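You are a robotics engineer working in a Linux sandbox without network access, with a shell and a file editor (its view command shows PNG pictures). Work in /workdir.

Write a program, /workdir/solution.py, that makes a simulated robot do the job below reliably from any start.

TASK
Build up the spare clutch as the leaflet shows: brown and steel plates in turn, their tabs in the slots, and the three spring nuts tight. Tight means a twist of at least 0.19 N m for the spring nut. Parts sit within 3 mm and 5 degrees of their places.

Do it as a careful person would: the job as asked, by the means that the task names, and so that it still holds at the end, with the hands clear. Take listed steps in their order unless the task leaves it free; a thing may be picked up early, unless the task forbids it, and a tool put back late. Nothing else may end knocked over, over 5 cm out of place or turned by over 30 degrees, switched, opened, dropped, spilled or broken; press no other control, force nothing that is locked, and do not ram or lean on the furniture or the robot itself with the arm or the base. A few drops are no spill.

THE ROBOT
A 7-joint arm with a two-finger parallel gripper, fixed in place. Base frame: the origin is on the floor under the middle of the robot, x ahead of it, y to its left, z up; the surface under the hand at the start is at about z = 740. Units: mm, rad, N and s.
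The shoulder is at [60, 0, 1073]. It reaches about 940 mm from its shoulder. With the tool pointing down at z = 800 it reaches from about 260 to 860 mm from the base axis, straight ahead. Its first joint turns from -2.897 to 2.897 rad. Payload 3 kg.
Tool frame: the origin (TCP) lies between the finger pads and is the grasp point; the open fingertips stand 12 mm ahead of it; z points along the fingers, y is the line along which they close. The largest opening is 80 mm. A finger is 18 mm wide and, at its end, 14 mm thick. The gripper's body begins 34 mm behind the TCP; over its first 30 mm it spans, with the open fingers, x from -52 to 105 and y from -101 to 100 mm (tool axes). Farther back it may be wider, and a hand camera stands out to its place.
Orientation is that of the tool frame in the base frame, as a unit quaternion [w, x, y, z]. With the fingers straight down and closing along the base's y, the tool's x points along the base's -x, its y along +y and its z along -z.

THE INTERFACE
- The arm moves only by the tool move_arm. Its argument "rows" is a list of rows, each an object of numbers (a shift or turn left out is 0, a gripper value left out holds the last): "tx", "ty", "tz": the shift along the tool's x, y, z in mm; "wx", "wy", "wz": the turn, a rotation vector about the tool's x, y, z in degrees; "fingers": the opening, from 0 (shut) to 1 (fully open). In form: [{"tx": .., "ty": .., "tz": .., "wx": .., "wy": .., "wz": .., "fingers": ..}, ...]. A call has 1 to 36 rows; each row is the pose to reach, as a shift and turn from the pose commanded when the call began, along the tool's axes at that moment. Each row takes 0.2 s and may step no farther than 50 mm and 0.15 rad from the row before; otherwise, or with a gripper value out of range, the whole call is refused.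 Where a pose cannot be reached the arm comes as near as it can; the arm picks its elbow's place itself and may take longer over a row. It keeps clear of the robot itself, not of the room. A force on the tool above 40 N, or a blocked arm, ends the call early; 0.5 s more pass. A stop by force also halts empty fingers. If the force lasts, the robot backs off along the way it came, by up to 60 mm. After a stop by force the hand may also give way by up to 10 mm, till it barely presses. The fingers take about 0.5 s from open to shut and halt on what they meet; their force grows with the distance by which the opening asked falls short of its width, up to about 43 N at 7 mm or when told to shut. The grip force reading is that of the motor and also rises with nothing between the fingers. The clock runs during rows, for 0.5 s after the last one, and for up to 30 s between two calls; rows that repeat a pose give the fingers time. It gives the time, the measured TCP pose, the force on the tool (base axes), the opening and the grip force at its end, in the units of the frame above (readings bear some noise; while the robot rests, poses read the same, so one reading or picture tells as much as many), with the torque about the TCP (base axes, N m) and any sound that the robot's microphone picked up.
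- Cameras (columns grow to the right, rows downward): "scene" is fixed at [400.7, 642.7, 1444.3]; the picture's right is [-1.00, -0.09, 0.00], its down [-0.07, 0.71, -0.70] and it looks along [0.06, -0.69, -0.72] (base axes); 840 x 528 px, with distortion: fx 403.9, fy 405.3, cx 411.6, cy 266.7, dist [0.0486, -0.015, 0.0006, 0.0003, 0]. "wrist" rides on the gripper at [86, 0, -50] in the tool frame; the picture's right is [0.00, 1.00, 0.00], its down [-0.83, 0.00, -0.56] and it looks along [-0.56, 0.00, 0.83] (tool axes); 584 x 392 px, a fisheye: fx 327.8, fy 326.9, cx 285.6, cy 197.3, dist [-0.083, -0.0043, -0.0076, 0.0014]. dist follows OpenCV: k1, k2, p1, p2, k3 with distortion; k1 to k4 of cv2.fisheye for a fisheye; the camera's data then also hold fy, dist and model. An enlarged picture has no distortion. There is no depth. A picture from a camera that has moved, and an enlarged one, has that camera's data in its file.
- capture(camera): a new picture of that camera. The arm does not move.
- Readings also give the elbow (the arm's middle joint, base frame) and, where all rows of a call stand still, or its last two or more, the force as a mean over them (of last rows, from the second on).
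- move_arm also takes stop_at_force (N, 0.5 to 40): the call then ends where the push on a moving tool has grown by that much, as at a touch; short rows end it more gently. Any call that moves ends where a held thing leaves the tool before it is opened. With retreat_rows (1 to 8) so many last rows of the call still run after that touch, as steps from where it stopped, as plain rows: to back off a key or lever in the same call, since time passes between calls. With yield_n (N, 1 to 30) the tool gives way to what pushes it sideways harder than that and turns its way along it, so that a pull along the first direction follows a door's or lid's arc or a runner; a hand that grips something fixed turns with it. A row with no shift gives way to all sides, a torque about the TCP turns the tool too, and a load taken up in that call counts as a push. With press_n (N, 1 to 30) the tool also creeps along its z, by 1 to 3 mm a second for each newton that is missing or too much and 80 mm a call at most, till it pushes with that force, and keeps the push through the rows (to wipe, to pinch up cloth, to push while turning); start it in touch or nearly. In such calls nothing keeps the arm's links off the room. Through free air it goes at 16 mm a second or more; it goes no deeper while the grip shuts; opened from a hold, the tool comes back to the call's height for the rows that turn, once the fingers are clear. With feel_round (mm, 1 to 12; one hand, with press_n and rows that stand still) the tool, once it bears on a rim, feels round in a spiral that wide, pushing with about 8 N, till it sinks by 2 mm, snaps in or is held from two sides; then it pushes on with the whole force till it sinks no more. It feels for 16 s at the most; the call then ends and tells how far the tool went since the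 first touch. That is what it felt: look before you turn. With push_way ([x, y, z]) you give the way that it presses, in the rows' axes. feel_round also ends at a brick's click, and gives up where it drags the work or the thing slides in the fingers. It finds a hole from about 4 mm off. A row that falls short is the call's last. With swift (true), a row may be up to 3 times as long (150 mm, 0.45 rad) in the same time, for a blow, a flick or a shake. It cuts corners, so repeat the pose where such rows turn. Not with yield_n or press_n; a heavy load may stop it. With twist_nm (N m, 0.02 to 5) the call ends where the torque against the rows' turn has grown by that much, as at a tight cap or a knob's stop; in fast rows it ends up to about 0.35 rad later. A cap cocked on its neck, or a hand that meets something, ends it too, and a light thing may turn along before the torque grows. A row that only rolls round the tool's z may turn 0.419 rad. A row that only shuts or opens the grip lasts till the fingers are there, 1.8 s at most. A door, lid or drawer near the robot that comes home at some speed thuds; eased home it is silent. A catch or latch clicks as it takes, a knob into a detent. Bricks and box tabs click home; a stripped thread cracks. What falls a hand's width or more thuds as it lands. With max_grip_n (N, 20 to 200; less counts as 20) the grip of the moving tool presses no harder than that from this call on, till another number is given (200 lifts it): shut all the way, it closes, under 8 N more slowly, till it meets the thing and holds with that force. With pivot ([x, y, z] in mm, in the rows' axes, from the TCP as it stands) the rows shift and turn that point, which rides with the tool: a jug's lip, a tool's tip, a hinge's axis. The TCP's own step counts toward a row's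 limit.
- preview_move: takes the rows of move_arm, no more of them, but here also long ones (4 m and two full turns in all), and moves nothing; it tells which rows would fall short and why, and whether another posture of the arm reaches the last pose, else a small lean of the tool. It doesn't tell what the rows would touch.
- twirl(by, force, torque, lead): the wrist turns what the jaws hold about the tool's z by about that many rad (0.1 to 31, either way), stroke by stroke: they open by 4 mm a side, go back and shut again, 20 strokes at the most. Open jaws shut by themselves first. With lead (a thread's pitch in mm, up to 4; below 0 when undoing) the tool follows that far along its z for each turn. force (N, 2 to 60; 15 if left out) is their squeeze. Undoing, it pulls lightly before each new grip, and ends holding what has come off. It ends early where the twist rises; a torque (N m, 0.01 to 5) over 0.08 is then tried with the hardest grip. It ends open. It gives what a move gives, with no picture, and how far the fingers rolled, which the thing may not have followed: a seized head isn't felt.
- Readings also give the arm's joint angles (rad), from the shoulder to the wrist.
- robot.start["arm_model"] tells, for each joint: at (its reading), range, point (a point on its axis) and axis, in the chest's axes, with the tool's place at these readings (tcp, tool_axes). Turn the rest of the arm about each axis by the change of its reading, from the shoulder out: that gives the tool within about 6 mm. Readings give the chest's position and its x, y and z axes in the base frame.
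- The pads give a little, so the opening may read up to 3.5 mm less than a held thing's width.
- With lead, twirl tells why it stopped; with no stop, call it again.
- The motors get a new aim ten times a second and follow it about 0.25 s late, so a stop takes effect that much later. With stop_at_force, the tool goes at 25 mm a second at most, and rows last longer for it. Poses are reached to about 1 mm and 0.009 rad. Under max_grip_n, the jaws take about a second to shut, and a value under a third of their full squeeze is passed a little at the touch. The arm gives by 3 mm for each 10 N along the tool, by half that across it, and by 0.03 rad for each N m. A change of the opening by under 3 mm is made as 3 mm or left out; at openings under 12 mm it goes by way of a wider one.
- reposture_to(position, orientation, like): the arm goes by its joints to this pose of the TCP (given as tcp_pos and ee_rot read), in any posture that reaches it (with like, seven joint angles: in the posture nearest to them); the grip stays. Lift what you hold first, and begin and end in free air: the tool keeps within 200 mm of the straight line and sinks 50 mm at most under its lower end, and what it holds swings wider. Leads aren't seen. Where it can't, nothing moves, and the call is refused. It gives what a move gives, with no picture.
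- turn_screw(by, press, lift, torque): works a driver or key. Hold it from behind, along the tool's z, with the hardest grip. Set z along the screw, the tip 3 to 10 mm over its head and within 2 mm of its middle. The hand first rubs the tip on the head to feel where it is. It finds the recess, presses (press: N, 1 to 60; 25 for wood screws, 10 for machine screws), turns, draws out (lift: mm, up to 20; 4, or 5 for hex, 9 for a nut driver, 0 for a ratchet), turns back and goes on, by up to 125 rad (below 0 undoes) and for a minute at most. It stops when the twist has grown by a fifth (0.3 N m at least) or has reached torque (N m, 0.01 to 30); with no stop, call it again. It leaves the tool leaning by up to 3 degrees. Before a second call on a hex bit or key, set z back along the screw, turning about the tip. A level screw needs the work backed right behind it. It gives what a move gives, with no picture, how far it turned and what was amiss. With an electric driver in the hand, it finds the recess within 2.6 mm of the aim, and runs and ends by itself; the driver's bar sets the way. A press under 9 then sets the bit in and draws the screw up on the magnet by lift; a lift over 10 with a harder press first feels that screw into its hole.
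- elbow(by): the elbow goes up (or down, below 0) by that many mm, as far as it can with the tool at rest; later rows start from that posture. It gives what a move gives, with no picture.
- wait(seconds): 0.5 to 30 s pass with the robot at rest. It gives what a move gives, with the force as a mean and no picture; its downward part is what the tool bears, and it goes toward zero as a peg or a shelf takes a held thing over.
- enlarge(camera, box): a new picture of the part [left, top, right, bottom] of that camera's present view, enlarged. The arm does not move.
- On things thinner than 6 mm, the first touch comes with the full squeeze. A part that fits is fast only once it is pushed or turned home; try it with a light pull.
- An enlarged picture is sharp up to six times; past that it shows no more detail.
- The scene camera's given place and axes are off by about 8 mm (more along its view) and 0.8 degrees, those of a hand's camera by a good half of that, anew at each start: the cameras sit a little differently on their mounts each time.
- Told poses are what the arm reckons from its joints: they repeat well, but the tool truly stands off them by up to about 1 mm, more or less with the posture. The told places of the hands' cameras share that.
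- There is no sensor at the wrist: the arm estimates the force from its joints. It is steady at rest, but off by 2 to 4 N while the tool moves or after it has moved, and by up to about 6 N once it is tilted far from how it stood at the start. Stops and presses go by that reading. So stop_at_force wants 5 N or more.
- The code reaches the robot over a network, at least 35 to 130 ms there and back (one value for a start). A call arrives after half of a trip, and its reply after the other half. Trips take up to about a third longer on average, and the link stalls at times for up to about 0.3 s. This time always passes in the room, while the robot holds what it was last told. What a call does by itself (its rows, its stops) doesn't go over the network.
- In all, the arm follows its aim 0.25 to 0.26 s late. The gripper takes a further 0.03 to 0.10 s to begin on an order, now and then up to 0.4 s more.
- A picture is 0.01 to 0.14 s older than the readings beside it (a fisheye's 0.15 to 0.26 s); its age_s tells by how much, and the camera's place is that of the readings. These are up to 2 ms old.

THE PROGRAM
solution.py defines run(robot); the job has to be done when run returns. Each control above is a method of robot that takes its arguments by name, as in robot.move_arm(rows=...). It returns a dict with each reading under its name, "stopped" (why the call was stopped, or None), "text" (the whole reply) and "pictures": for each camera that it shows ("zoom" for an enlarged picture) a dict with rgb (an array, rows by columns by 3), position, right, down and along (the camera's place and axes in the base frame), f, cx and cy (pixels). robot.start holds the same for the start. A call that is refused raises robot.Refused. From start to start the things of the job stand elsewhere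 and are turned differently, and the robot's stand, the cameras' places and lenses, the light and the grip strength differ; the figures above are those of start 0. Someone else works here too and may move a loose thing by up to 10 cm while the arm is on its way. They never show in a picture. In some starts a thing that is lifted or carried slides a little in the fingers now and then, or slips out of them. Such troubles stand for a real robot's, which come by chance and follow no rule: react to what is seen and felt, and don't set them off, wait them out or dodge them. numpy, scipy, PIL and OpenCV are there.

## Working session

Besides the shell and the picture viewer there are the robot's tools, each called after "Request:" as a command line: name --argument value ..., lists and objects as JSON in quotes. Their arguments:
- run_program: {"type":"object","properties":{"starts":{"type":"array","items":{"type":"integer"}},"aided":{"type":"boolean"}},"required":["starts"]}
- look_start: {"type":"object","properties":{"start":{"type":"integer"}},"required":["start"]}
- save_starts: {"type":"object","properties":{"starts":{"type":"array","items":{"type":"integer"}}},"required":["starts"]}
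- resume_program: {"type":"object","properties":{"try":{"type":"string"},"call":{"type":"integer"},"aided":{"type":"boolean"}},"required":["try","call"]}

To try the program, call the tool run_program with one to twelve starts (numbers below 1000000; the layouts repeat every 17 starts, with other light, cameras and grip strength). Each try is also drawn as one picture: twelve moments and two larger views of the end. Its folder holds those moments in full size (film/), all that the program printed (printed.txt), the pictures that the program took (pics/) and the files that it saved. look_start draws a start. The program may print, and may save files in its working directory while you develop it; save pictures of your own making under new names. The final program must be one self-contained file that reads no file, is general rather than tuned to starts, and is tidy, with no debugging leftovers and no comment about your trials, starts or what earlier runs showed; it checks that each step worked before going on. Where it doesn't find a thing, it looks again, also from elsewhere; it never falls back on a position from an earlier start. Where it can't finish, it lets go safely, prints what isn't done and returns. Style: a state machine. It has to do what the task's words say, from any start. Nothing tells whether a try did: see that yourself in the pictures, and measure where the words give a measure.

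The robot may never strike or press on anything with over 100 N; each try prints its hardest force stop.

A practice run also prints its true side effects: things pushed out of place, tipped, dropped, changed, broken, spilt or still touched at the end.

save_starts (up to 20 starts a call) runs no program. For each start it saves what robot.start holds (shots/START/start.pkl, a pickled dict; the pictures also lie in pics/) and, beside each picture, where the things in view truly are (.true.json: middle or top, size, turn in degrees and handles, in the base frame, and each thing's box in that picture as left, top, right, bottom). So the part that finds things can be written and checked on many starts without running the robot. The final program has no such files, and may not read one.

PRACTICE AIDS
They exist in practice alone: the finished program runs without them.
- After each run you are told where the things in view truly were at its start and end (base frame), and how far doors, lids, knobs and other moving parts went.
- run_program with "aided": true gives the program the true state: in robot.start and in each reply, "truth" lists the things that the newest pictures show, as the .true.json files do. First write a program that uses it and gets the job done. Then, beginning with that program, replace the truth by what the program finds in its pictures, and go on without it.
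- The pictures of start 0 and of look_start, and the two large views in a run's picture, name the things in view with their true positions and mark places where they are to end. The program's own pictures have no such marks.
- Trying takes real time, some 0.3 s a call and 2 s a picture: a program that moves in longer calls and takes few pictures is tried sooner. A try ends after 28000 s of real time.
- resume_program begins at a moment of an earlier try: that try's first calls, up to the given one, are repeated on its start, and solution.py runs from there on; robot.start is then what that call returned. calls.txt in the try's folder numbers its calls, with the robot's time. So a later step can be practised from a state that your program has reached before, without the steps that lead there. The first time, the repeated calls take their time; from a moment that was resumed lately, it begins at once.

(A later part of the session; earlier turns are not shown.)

View /workdir/tmp/m.png

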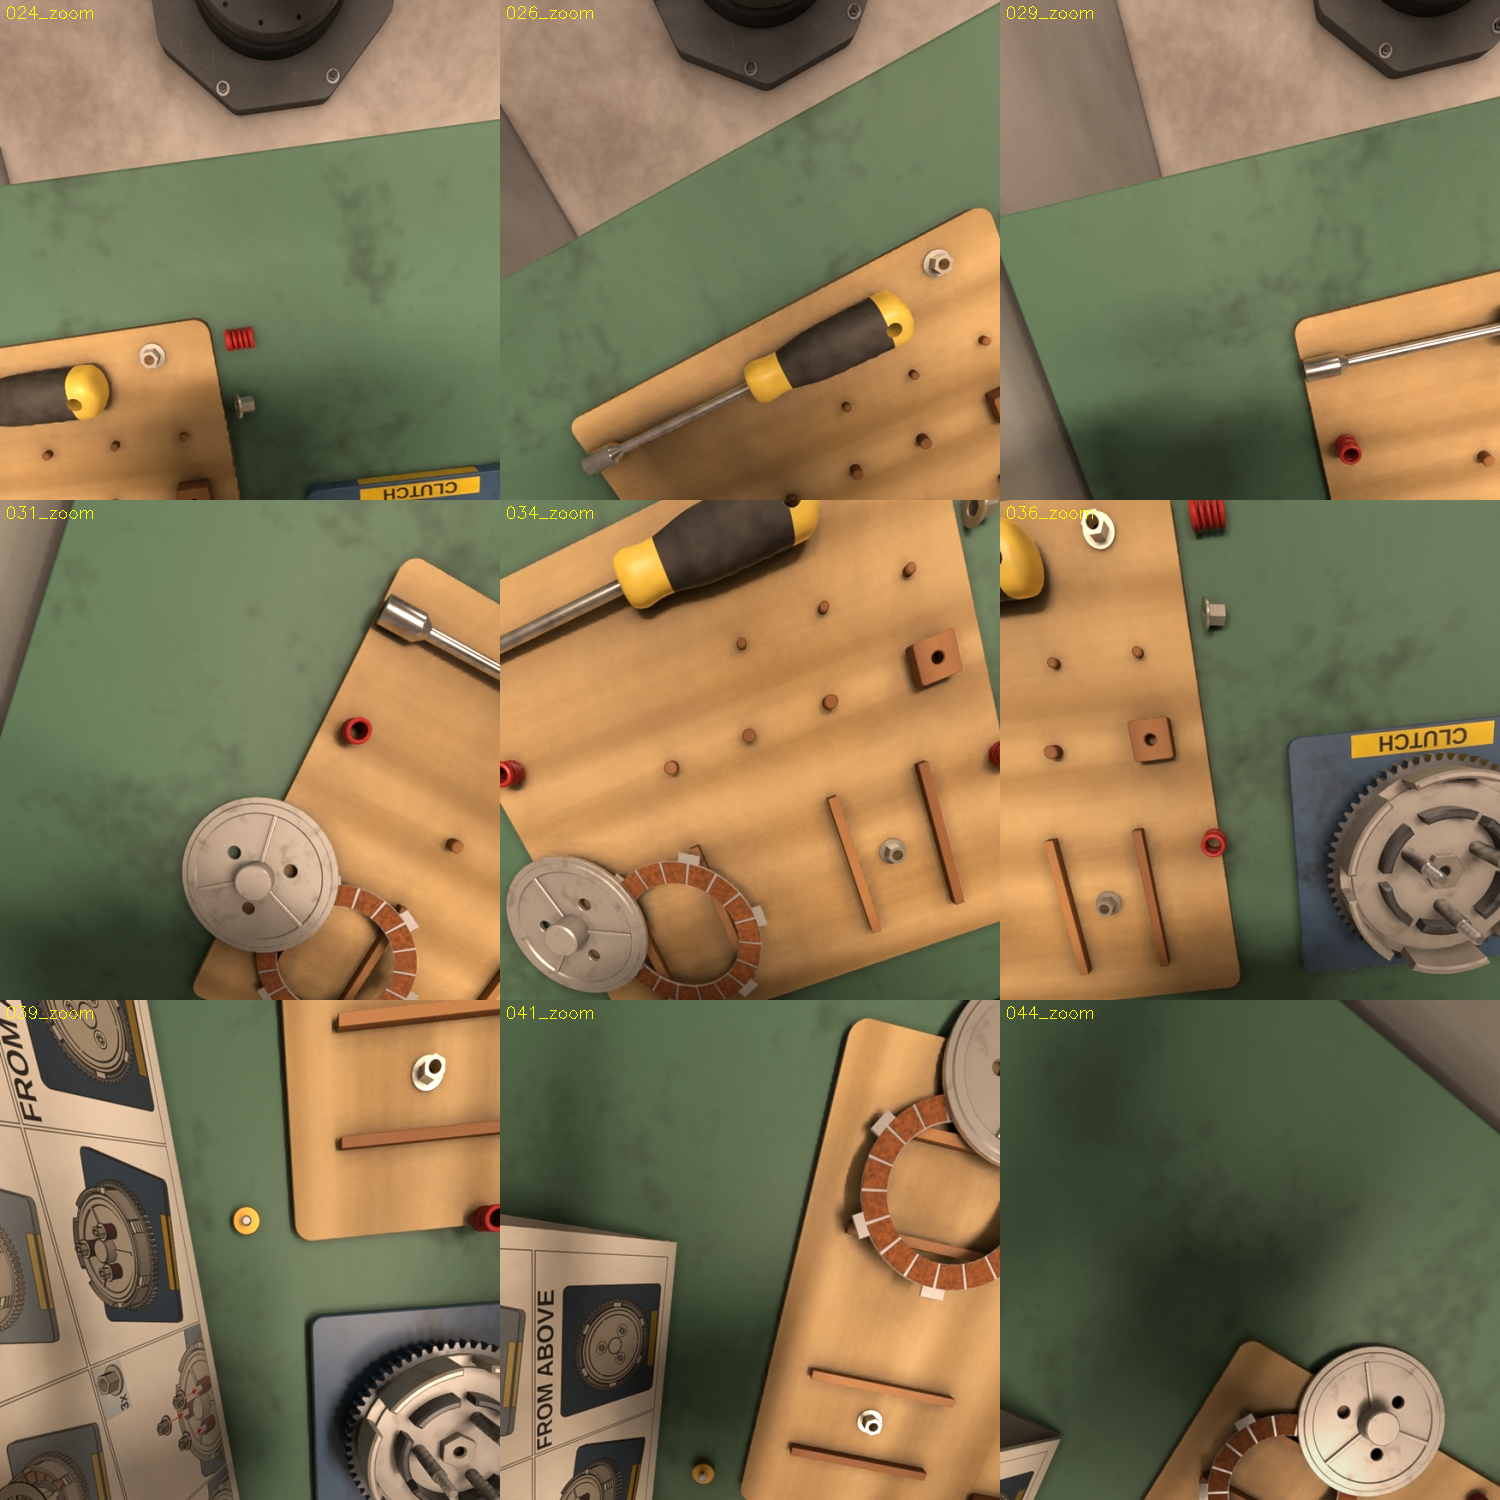

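Request:
run_program --starts '[0,1,2,3,4,5,6,7]'

```text
start 0: the program ran to its end; ended at 160 s after 71 calls; force stops 0; side effects: none; picture: runs/017_start0/film.png
truly, at the start (base frame, mm): clutch basket middle [573.0, -10.0, 785.0], turned -180.0 degrees; brown friction plate middle [405.0, 203.0, 758.0], turned -79.0 degrees; steel clutch plate middle [376.0, 347.0, 758.0], turned -79.0 degrees; brown friction plate middle [520.0, 375.0, 758.0], turned -79.0 degrees; steel clutch plate middle [548.0, 232.0, 758.0], turned -79.0 degrees; brown friction plate middle [590.0, -343.0, 758.0], turned -90.0 degrees; clutch pusher middle [591.0, -349.0, 756.0], turned -95.0 degrees; pressure plate middle [636.0, -199.0, 767.0], turned 97.0 degrees; red clutch spring middle [367.0, -141.0, 758.0], turned 73.0 degrees; red clutch spring middle [513.0, -133.0, 758.0], turned -79.0 degrees; red clutch spring middle [523.0, -428.0, 749.0], turned 24.0 degrees; spring nut middle [428.0, -136.0, 754.0], turned -56.0 degrees; spring nut middle [466.0, -359.0, 754.0], turned 66.0 degrees; spring nut middle [450.0, -210.0, 754.0], turned 104.0 degrees; clutch plate board middle [462.0, 289.0, 748.0], turned -79.0 degrees
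truly, at the end (base frame, mm): clutch basket middle [573.0, -10.0, 785.0], turned -180.0 degrees; brown friction plate middle [405.0, 203.0, 758.0], turned -79.0 degrees; steel clutch plate middle [376.0, 347.0, 758.0], turned -79.0 degrees; brown friction plate middle [520.0, 375.0, 758.0], turned -79.0 degrees; steel clutch plate middle [548.0, 232.0, 758.0], turned -79.0 degrees; brown friction plate middle [590.0, -343.0, 758.0], turned -90.0 degrees; clutch pusher middle [591.0, -349.0, 756.0], turned -95.0 degrees; pressure plate middle [636.0, -199.0, 767.0], turned 97.0 degrees; red clutch spring middle [367.0, -141.0, 758.0], turned 73.0 degrees; red clutch spring middle [513.0, -133.0, 758.0], turned -79.0 degrees; red clutch spring middle [523.0, -428.0, 749.0], turned 24.0 degrees; spring nut middle [428.0, -136.0, 754.0], turned -56.0 degrees; spring nut middle [466.0, -359.0, 754.0], turned 66.0 degrees; spring nut middle [450.0, -210.0, 754.0], turned 104.0 degrees; yellow nut driver middle [397.0, -303.0, 764.0], turned -90.0 degrees; clutch spring board middle [515.0, -268.0, 750.0], turned -90.0 degrees
calib [ 86.2    5.81 -52.79] [0.15 0.17 0.31] [572.86 -10.27 784.39] 0.23693944372937303 [0.23 0.23 0.1  0.12]
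map [336.27 588.1 ] [461.68 289.17 749.45] 0.7458916233522382 [ 514.52 -268.05  749.32] 0.7067489703953478 [725.82  39.56 740.68] 0.8079503154280051

start 1: the program ran to its end; ended at 178 s after 72 calls; force stops 0; side effects: none; picture: runs/017_start1/film.png
truly, at the start (base frame, mm): clutch basket middle [494.0, 490.0, 785.0], turned -47.0 degrees; brown friction plate middle [180.0, 499.0, 758.0], turned -49.0 degrees; steel clutch plate middle [85.0, 609.0, 758.0], turned -49.0 degrees; brown friction plate middle [195.0, 705.0, 758.0], turned -49.0 degrees; steel clutch plate middle [291.0, 594.0, 758.0], turned -49.0 degrees; brown friction plate middle [751.0, 204.0, 758.0], turned -52.0 degrees; clutch pusher middle [796.0, 298.0, 748.0], turned -71.0 degrees; pressure plate middle [659.0, 275.0, 767.0], turned 107.0 degrees; red clutch spring middle [685.0, 149.0, 758.0], turned 46.0 degrees; red clutch spring middle [585.0, 354.0, 758.0], turned 173.0 degrees; red clutch spring middle [610.0, 160.0, 758.0], turned -5.0 degrees; spring nut middle [470.0, 223.0, 754.0], turned 79.0 degrees; spring nut middle [706.0, 116.0, 754.0], turned 141.0 degrees; spring nut middle [468.0, 310.0, 745.0], turned -97.0 degrees; clutch spring board middle [646.0, 217.0, 750.0], turned -52.0 degrees; clutch leaflet middle [695.0, 571.0, 873.0], turned -46.0 degrees
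truly, at the end (base frame, mm): clutch basket middle [494.0, 490.0, 785.0], turned -47.0 degrees; brown friction plate middle [180.0, 499.0, 758.0], turned -49.0 degrees; steel clutch plate middle [85.0, 609.0, 758.0], turned -49.0 degrees; brown friction plate middle [195.0, 705.0, 758.0], turned -49.0 degrees; steel clutch plate middle [291.0, 594.0, 758.0], turned -49.0 degrees; brown friction plate middle [751.0, 204.0, 758.0], turned -52.0 degrees; clutch pusher middle [796.0, 298.0, 748.0], turned -71.0 degrees; pressure plate middle [659.0, 275.0, 767.0], turned 107.0 degrees; red clutch spring middle [685.0, 149.0, 758.0], turned 46.0 degrees; red clutch spring middle [585.0, 354.0, 758.0], turned 173.0 degrees; red clutch spring middle [610.0, 160.0, 758.0], turned -5.0 degrees; spring nut middle [470.0, 223.0, 754.0], turned 79.0 degrees; spring nut middle [706.0, 116.0, 754.0], turned 141.0 degrees; spring nut middle [468.0, 310.0, 745.0], turned -97.0 degrees; clutch spring board middle [646.0, 217.0, 750.0], turned -52.0 degrees; yellow nut driver middle [574.0, 116.0, 764.0], turned -52.0 degrees
calib [ 90.5   -1.83 -53.84] [-0.27  0.07  0.15] [493.94 490.34 783.88] 133.10602291136286 [0.13 0.22 0.4  0.34]
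map [338.35 591.81] [187.14 601.2  748.74] 0.7326796603540684 [645.23 216.23 748.73] 0.7513179574480198 [625.4  503.47 740.15] 0.7743113341553978

start 2: the program ran to its end; ended at 167 s after 69 calls; force stops 0; side effects: none; picture: runs/017_start2/film.png
truly, at the start (base frame, mm): clutch basket middle [625.0, 416.0, 785.0], turned -47.0 degrees; brown friction plate middle [407.0, 453.0, 758.0], turned -43.0 degrees; steel clutch plate middle [301.0, 552.0, 758.0], turned -43.0 degrees; brown friction plate middle [401.0, 659.0, 758.0], turned -43.0 degrees; steel clutch plate middle [507.0, 559.0, 758.0], turned -43.0 degrees; brown friction plate middle [872.0, 175.0, 758.0], turned -45.0 degrees; clutch pusher middle [861.0, 260.0, 756.0], turned -25.0 degrees; pressure plate middle [791.0, 333.0, 765.0], turned -32.0 degrees; red clutch spring middle [910.0, 78.0, 747.0], turned 49.0 degrees; red clutch spring middle [809.0, 44.0, 758.0], turned -60.0 degrees; red clutch spring middle [694.0, 172.0, 758.0], turned -108.0 degrees; spring nut middle [745.0, 179.0, 754.0], turned -163.0 degrees; spring nut middle [590.0, 189.0, 754.0], turned 110.0 degrees; spring nut middle [670.0, 304.0, 745.0], turned 83.0 degrees
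truly, at the end (base frame, mm): clutch basket middle [625.0, 416.0, 785.0], turned -47.0 degrees; brown friction plate middle [407.0, 453.0, 758.0], turned -43.0 degrees; steel clutch plate middle [301.0, 552.0, 758.0], turned -43.0 degrees; brown friction plate middle [401.0, 659.0, 758.0], turned -43.0 degrees; steel clutch plate middle [507.0, 559.0, 758.0], turned -43.0 degrees; brown friction plate middle [872.0, 175.0, 758.0], turned -45.0 degrees; clutch pusher middle [861.0, 260.0, 756.0], turned -25.0 degrees; pressure plate middle [791.0, 333.0, 765.0], turned -32.0 degrees; red clutch spring middle [910.0, 78.0, 747.0], turned 49.0 degrees; red clutch spring middle [809.0, 44.0, 758.0], turned -60.0 degrees; red clutch spring middle [694.0, 172.0, 758.0], turned -108.0 degrees; spring nut middle [745.0, 179.0, 754.0], turned -163.0 degrees; spring nut middle [590.0, 189.0, 754.0], turned 110.0 degrees; spring nut middle [670.0, 304.0, 745.0], turned 83.0 degrees; clutch spring board middle [766.0, 175.0, 750.0], turned -45.0 degrees; yellow nut driver middle [707.0, 67.0, 764.0], turned -45.0 degrees
calib [ 81.7    1.56 -52.41] [ 0.29  0.15 -0.04] [624.63 415.58 782.46] 132.9558417439215 [0.2  0.13 0.38 0.51]
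map [337.24 590.94] [403.98 554.43 747.71] 0.6906942379594907 [765.14 173.38 747.55] 0.718593711003981 [735.74 502.48 738.52] 0.7461594241337202
175 -175 there is no place to look from

start 3: the program ran to its end; ended at 166 s after 71 calls; force stops 0; side effects: none; picture: runs/017_start3/film.png
truly, at the start (base frame, mm): clutch basket middle [502.0, 494.0, 785.0], turned -48.0 degrees; brown friction plate middle [259.0, 534.0, 758.0], turned -45.0 degrees; steel clutch plate middle [156.0, 637.0, 758.0], turned -45.0 degrees; brown friction plate middle [260.0, 740.0, 758.0], turned -45.0 degrees; steel clutch plate middle [363.0, 636.0, 758.0], turned -45.0 degrees; brown friction plate middle [765.0, 281.0, 759.0], turned -45.0 degrees; clutch pusher middle [441.0, 320.0, 747.0], turned 31.0 degrees; pressure plate middle [861.0, 260.0, 760.0], turned 133.0 degrees; red clutch spring middle [651.0, 209.0, 758.0], turned -115.0 degrees; red clutch spring middle [593.0, 368.0, 758.0], turned -166.0 degrees; red clutch spring middle [671.0, 264.0, 758.0], turned 122.0 degrees; spring nut middle [557.0, 301.0, 754.0], turned -137.0 degrees; spring nut middle [495.0, 220.0, 749.0], turned 123.0 degrees; spring nut middle [622.0, 440.0, 754.0], turned -17.0 degrees
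truly, at the end (base frame, mm): clutch basket middle [502.0, 494.0, 785.0], turned -48.0 degrees; brown friction plate middle [259.0, 534.0, 758.0], turned -45.0 degrees; steel clutch plate middle [156.0, 637.0, 758.0], turned -45.0 degrees; brown friction plate middle [260.0, 740.0, 758.0], turned -45.0 degrees; steel clutch plate middle [363.0, 636.0, 758.0], turned -45.0 degrees; brown friction plate middle [765.0, 281.0, 759.0], turned -45.0 degrees; clutch pusher middle [441.0, 320.0, 747.0], turned 31.0 degrees; pressure plate middle [861.0, 260.0, 760.0], turned 133.0 degrees; red clutch spring middle [651.0, 209.0, 758.0], turned -115.0 degrees; red clutch spring middle [593.0, 368.0, 758.0], turned -166.0 degrees; red clutch spring middle [671.0, 264.0, 758.0], turned 122.0 degrees; spring nut middle [557.0, 301.0, 754.0], turned -137.0 degrees; spring nut middle [495.0, 220.0, 749.0], turned 123.0 degrees; spring nut middle [622.0, 440.0, 754.0], turned -17.0 degrees; clutch spring board middle [660.0, 281.0, 750.0], turned -45.0 degrees; clutch leaflet middle [653.0, 708.0, 873.0], turned -48.0 degrees
calib [ 82.31   2.06 -48.29] [-0.25 -0.22 -0.21] [500.99 493.12 782.56] 132.7524663373574 [0.18 0.21 0.14 0.19]
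map [337.66 592.47] [257.97 635.51 747.27] 0.7397670713904926 [658.27 280.52 747.55] 0.7584973478675644 [580.16 643.92 738.49] 0.8259014496364976

start 4: the program ran to its end; ended at 166 s after 69 calls; force stops 0; side effects: none; picture: runs/017_start4/film.png
truly, at the start (base frame, mm): clutch basket middle [505.0, 526.0, 785.0], turned -136.0 degrees; brown friction plate middle [318.0, 600.0, 758.0], turned -42.0 degrees; steel clutch plate middle [210.0, 698.0, 758.0], turned -42.0 degrees; brown friction plate middle [308.0, 806.0, 758.0], turned -42.0 degrees; steel clutch plate middle [416.0, 708.0, 758.0], turned -42.0 degrees; brown friction plate middle [790.0, 262.0, 758.0], turned -53.0 degrees; clutch pusher middle [794.0, 274.0, 756.0], turned -111.0 degrees; pressure plate middle [702.0, 380.0, 767.0], turned -53.0 degrees; red clutch spring middle [749.0, 164.0, 758.0], turned -94.0 degrees; red clutch spring middle [503.0, 306.0, 758.0], turned 165.0 degrees; red clutch spring middle [712.0, 525.0, 749.0], turned -54.0 degrees; spring nut middle [681.0, 191.0, 754.0], turned -58.0 degrees; spring nut middle [581.0, 328.0, 754.0], turned -33.0 degrees; spring nut middle [631.0, 326.0, 754.0], turned -2.0 degrees; yellow nut driver middle [612.0, 178.0, 764.0], turned -53.0 degrees; clutch spring board middle [685.0, 277.0, 750.0], turned -53.0 degrees
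truly, at the end (base frame, mm): clutch basket middle [505.0, 526.0, 785.0], turned -136.0 degrees; brown friction plate middle [318.0, 600.0, 758.0], turned -42.0 degrees; steel clutch plate middle [210.0, 698.0, 758.0], turned -42.0 degrees; brown friction plate middle [308.0, 806.0, 758.0], turned -42.0 degrees; steel clutch plate middle [416.0, 708.0, 758.0], turned -42.0 degrees; brown friction plate middle [790.0, 262.0, 758.0], turned -53.0 degrees; pressure plate middle [702.0, 380.0, 767.0], turned -53.0 degrees; red clutch spring middle [749.0, 164.0, 758.0], turned -94.0 degrees; red clutch spring middle [503.0, 306.0, 758.0], turned 165.0 degrees; red clutch spring middle [712.0, 525.0, 749.0], turned -54.0 degrees; spring nut middle [681.0, 191.0, 754.0], turned -58.0 degrees; spring nut middle [581.0, 328.0, 754.0], turned -33.0 degrees; spring nut middle [631.0, 326.0, 754.0], turned -2.0 degrees; clutch spring board middle [685.0, 277.0, 750.0], turned -53.0 degrees; yellow nut driver middle [612.0, 178.0, 764.0], turned -53.0 degrees; clutch leaflet middle [706.0, 726.0, 873.0], turned -42.0 degrees
calib [ 81.72  -0.58 -50.47] [-0.21  0.1   0.34] [504.61 526.21 783.78] 44.46842155735831 [0.42 0.62 0.27 0.29]
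map [337.11 591.07] [312.68 701.86 748.76] 0.7277907069706067 [684.02 276.25 748.57] 0.6996524179564155 [639.75 655.71 739.81] 0.8056429026168245
175 -175 there is no place to look from

start 5: the program ran to its end; ended at 173 s after 72 calls; force stops 0; side effects: none; picture: runs/017_start5/film.png
truly, at the start (base frame, mm): clutch basket middle [407.0, 476.0, 785.0], turned -34.0 degrees; brown friction plate middle [188.0, 564.0, 758.0], turned -45.0 degrees; steel clutch plate middle [85.0, 667.0, 758.0], turned -45.0 degrees; brown friction plate middle [188.0, 770.0, 758.0], turned -45.0 degrees; steel clutch plate middle [292.0, 667.0, 758.0], turned -45.0 degrees; brown friction plate middle [695.0, 281.0, 758.0], turned -45.0 degrees; clutch pusher middle [672.0, 437.0, 748.0], turned 126.0 degrees; pressure plate middle [558.0, 323.0, 768.0], turned -99.0 degrees; red clutch spring middle [422.0, 305.0, 758.0], turned -35.0 degrees; red clutch spring middle [752.0, 217.0, 749.0], turned 163.0 degrees; red clutch spring middle [631.0, 216.0, 758.0], turned 74.0 degrees; spring nut middle [373.0, 284.0, 749.0], turned -173.0 degrees; spring nut middle [408.0, 257.0, 754.0], turned 78.0 degrees; spring nut middle [552.0, 220.0, 754.0], turned 126.0 degrees; yellow nut driver middle [530.0, 173.0, 764.0], turned -45.0 degrees; clutch spring board middle [589.0, 281.0, 750.0], turned -45.0 degrees
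truly, at the end (base frame, mm): clutch basket middle [407.0, 476.0, 785.0], turned -34.0 degrees; brown friction plate middle [188.0, 564.0, 758.0], turned -45.0 degrees; steel clutch plate middle [85.0, 667.0, 758.0], turned -45.0 degrees; brown friction plate middle [188.0, 770.0, 758.0], turned -45.0 degrees; steel clutch plate middle [292.0, 667.0, 758.0], turned -45.0 degrees; brown friction plate middle [695.0, 281.0, 758.0], turned -45.0 degrees; clutch pusher middle [672.0, 437.0, 748.0], turned 126.0 degrees; pressure plate middle [558.0, 323.0, 768.0], turned -99.0 degrees; red clutch spring middle [422.0, 305.0, 758.0], turned -35.0 degrees; red clutch spring middle [752.0, 217.0, 749.0], turned 163.0 degrees; red clutch spring middle [631.0, 216.0, 758.0], turned 74.0 degrees; spring nut middle [373.0, 284.0, 749.0], turned -173.0 degrees; spring nut middle [408.0, 257.0, 754.0], turned 78.0 degrees; spring nut middle [552.0, 220.0, 754.0], turned 126.0 degrees; yellow nut driver middle [530.0, 173.0, 764.0], turned -45.0 degrees; clutch spring board middle [589.0, 281.0, 750.0], turned -45.0 degrees
calib [ 82.29   0.44 -46.65] [ 0.08 -0.02 -0.  ] [407.13 476.26 783.84] 146.54920151933956 [0.42 0.28 0.2  0.14]
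map [336.83 591.22] [187.09 666.21 748.9 ] 0.7682084950509355 [587.99 279.91 748.75] 0.7359509430501073 [578.44 574.2  740.22] 0.8210383684329767

start 6: the program ran to its end; ended at 175 s after 72 calls; force stops 0; side effects: none; picture: runs/017_start6/film.png
truly, at the start (base frame, mm): clutch basket middle [433.0, 429.0, 785.0], turned -36.0 degrees; brown friction plate middle [198.0, 484.0, 758.0], turned -39.0 degrees; steel clutch plate middle [85.0, 576.0, 758.0], turned -39.0 degrees; brown friction plate middle [177.0, 689.0, 758.0], turned -39.0 degrees; steel clutch plate middle [290.0, 597.0, 758.0], turned -39.0 degrees; brown friction plate middle [719.0, 204.0, 759.0], turned -45.0 degrees; clutch pusher middle [592.0, 117.0, 756.0], turned 5.0 degrees; pressure plate middle [638.0, 271.0, 768.0], turned 115.0 degrees; red clutch spring middle [626.0, 84.0, 758.0], turned -135.0 degrees; red clutch spring middle [589.0, 359.0, 758.0], turned -11.0 degrees; red clutch spring middle [624.0, 157.0, 758.0], turned -44.0 degrees; spring nut middle [475.0, 256.0, 754.0], turned -49.0 degrees; spring nut middle [405.0, 247.0, 745.0], turned -142.0 degrees; spring nut middle [482.0, 95.0, 745.0], turned -35.0 degrees; clutch plate board middle [188.0, 587.0, 748.0], turned -39.0 degrees
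truly, at the end (base frame, mm): clutch basket middle [433.0, 429.0, 785.0], turned -36.0 degrees; brown friction plate middle [198.0, 484.0, 758.0], turned -39.0 degrees; steel clutch plate middle [85.0, 576.0, 758.0], turned -39.0 degrees; brown friction plate middle [177.0, 689.0, 758.0], turned -39.0 degrees; steel clutch plate middle [290.0, 597.0, 758.0], turned -39.0 degrees; brown friction plate middle [719.0, 204.0, 759.0], turned -45.0 degrees; clutch pusher middle [592.0, 117.0, 756.0], turned 5.0 degrees; pressure plate middle [638.0, 271.0, 768.0], turned 115.0 degrees; red clutch spring middle [626.0, 84.0, 758.0], turned -135.0 degrees; red clutch spring middle [589.0, 359.0, 758.0], turned -11.0 degrees; red clutch spring middle [624.0, 157.0, 758.0], turned -44.0 degrees; spring nut middle [475.0, 256.0, 754.0], turned -49.0 degrees; spring nut middle [405.0, 247.0, 745.0], turned -142.0 degrees; spring nut middle [482.0, 95.0, 745.0], turned -35.0 degrees; yellow nut driver middle [555.0, 93.0, 764.0], turned -44.0 degrees; clutch spring board middle [612.0, 203.0, 750.0], turned -44.0 degrees
calib [ 87.31  -0.36 -50.94] [0.05 0.65 0.62] [433.91 429.09 783.93] 143.8546935150105 [0.2  0.18 0.24 0.34]
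map [338.64 591.7 ] [189.95 586.24 749.01] 0.7246626780056729 [613.67 200.55 749.12] 0.7192605327663176 [475.25 615.31 740.18] 0.8127253252870608

start 7: the program ran to its end; ended at 166 s after 70 calls; force stops 0; side effects: none; picture: runs/017_start7/film.png
truly, at the start (base frame, mm): clutch basket middle [705.0, -66.0, 785.0], turned -90.0 degrees; brown friction plate middle [605.0, 172.0, 758.0], turned -80.0 degrees; steel clutch plate middle [578.0, 315.0, 758.0], turned -80.0 degrees; brown friction plate middle [722.0, 342.0, 758.0], turned -80.0 degrees; steel clutch plate middle [748.0, 198.0, 758.0], turned -80.0 degrees; brown friction plate middle [740.0, -393.0, 758.0], turned -90.0 degrees; clutch pusher middle [595.0, -362.0, 756.0], turned 179.0 degrees; pressure plate middle [651.0, -263.0, 768.0], turned -179.0 degrees; red clutch spring middle [716.0, -488.0, 747.0], turned -179.0 degrees; red clutch spring middle [763.0, -172.0, 758.0], turned -120.0 degrees; red clutch spring middle [823.0, -429.0, 749.0], turned -73.0 degrees; spring nut middle [568.0, -184.0, 754.0], turned 49.0 degrees; spring nut middle [634.0, -419.0, 754.0], turned -31.0 degrees; spring nut middle [594.0, -416.0, 754.0], turned -161.0 degrees; yellow nut driver middle [547.0, -353.0, 764.0], turned -90.0 degrees; clutch spring board middle [665.0, -318.0, 750.0], turned -90.0 degrees
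truly, at the end (base frame, mm): clutch basket middle [705.0, -66.0, 785.0], turned -90.0 degrees; brown friction plate middle [605.0, 172.0, 758.0], turned -80.0 degrees; steel clutch plate middle [578.0, 315.0, 758.0], turned -80.0 degrees; brown friction plate middle [722.0, 342.0, 758.0], turned -80.0 degrees; steel clutch plate middle [748.0, 198.0, 758.0], turned -80.0 degrees; brown friction plate middle [740.0, -393.0, 758.0], turned -90.0 degrees; clutch pusher middle [595.0, -362.0, 756.0], turned 179.0 degrees; pressure plate middle [651.0, -263.0, 768.0], turned -179.0 degrees; red clutch spring middle [716.0, -488.0, 747.0], turned -179.0 degrees; red clutch spring middle [763.0, -172.0, 758.0], turned -120.0 degrees; spring nut middle [568.0, -184.0, 754.0], turned 49.0 degrees; spring nut middle [634.0, -419.0, 754.0], turned -31.0 degrees; spring nut middle [594.0, -416.0, 754.0], turned -161.0 degrees; yellow nut driver middle [547.0, -353.0, 764.0], turned -90.0 degrees; clutch spring board middle [665.0, -318.0, 750.0], turned -90.0 degrees; clutch leaflet middle [960.0, -169.0, 873.0], turned -93.0 degrees
calib [ 85.04  -1.48 -50.55] [-0.51  0.02  0.03] [704.99 -66.84 782.97] 89.74771367989997 [0.33 0.18 0.3  0.39]
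map [336.82 588.44] [663.12 254.92 748.01] 0.7027970147577646 [ 663.44 -319.38  747.96] 0.7611835539813298 [ 863.72 -164.95  739.06] 0.7861533673541089
175 -175 there is no place to look from
```

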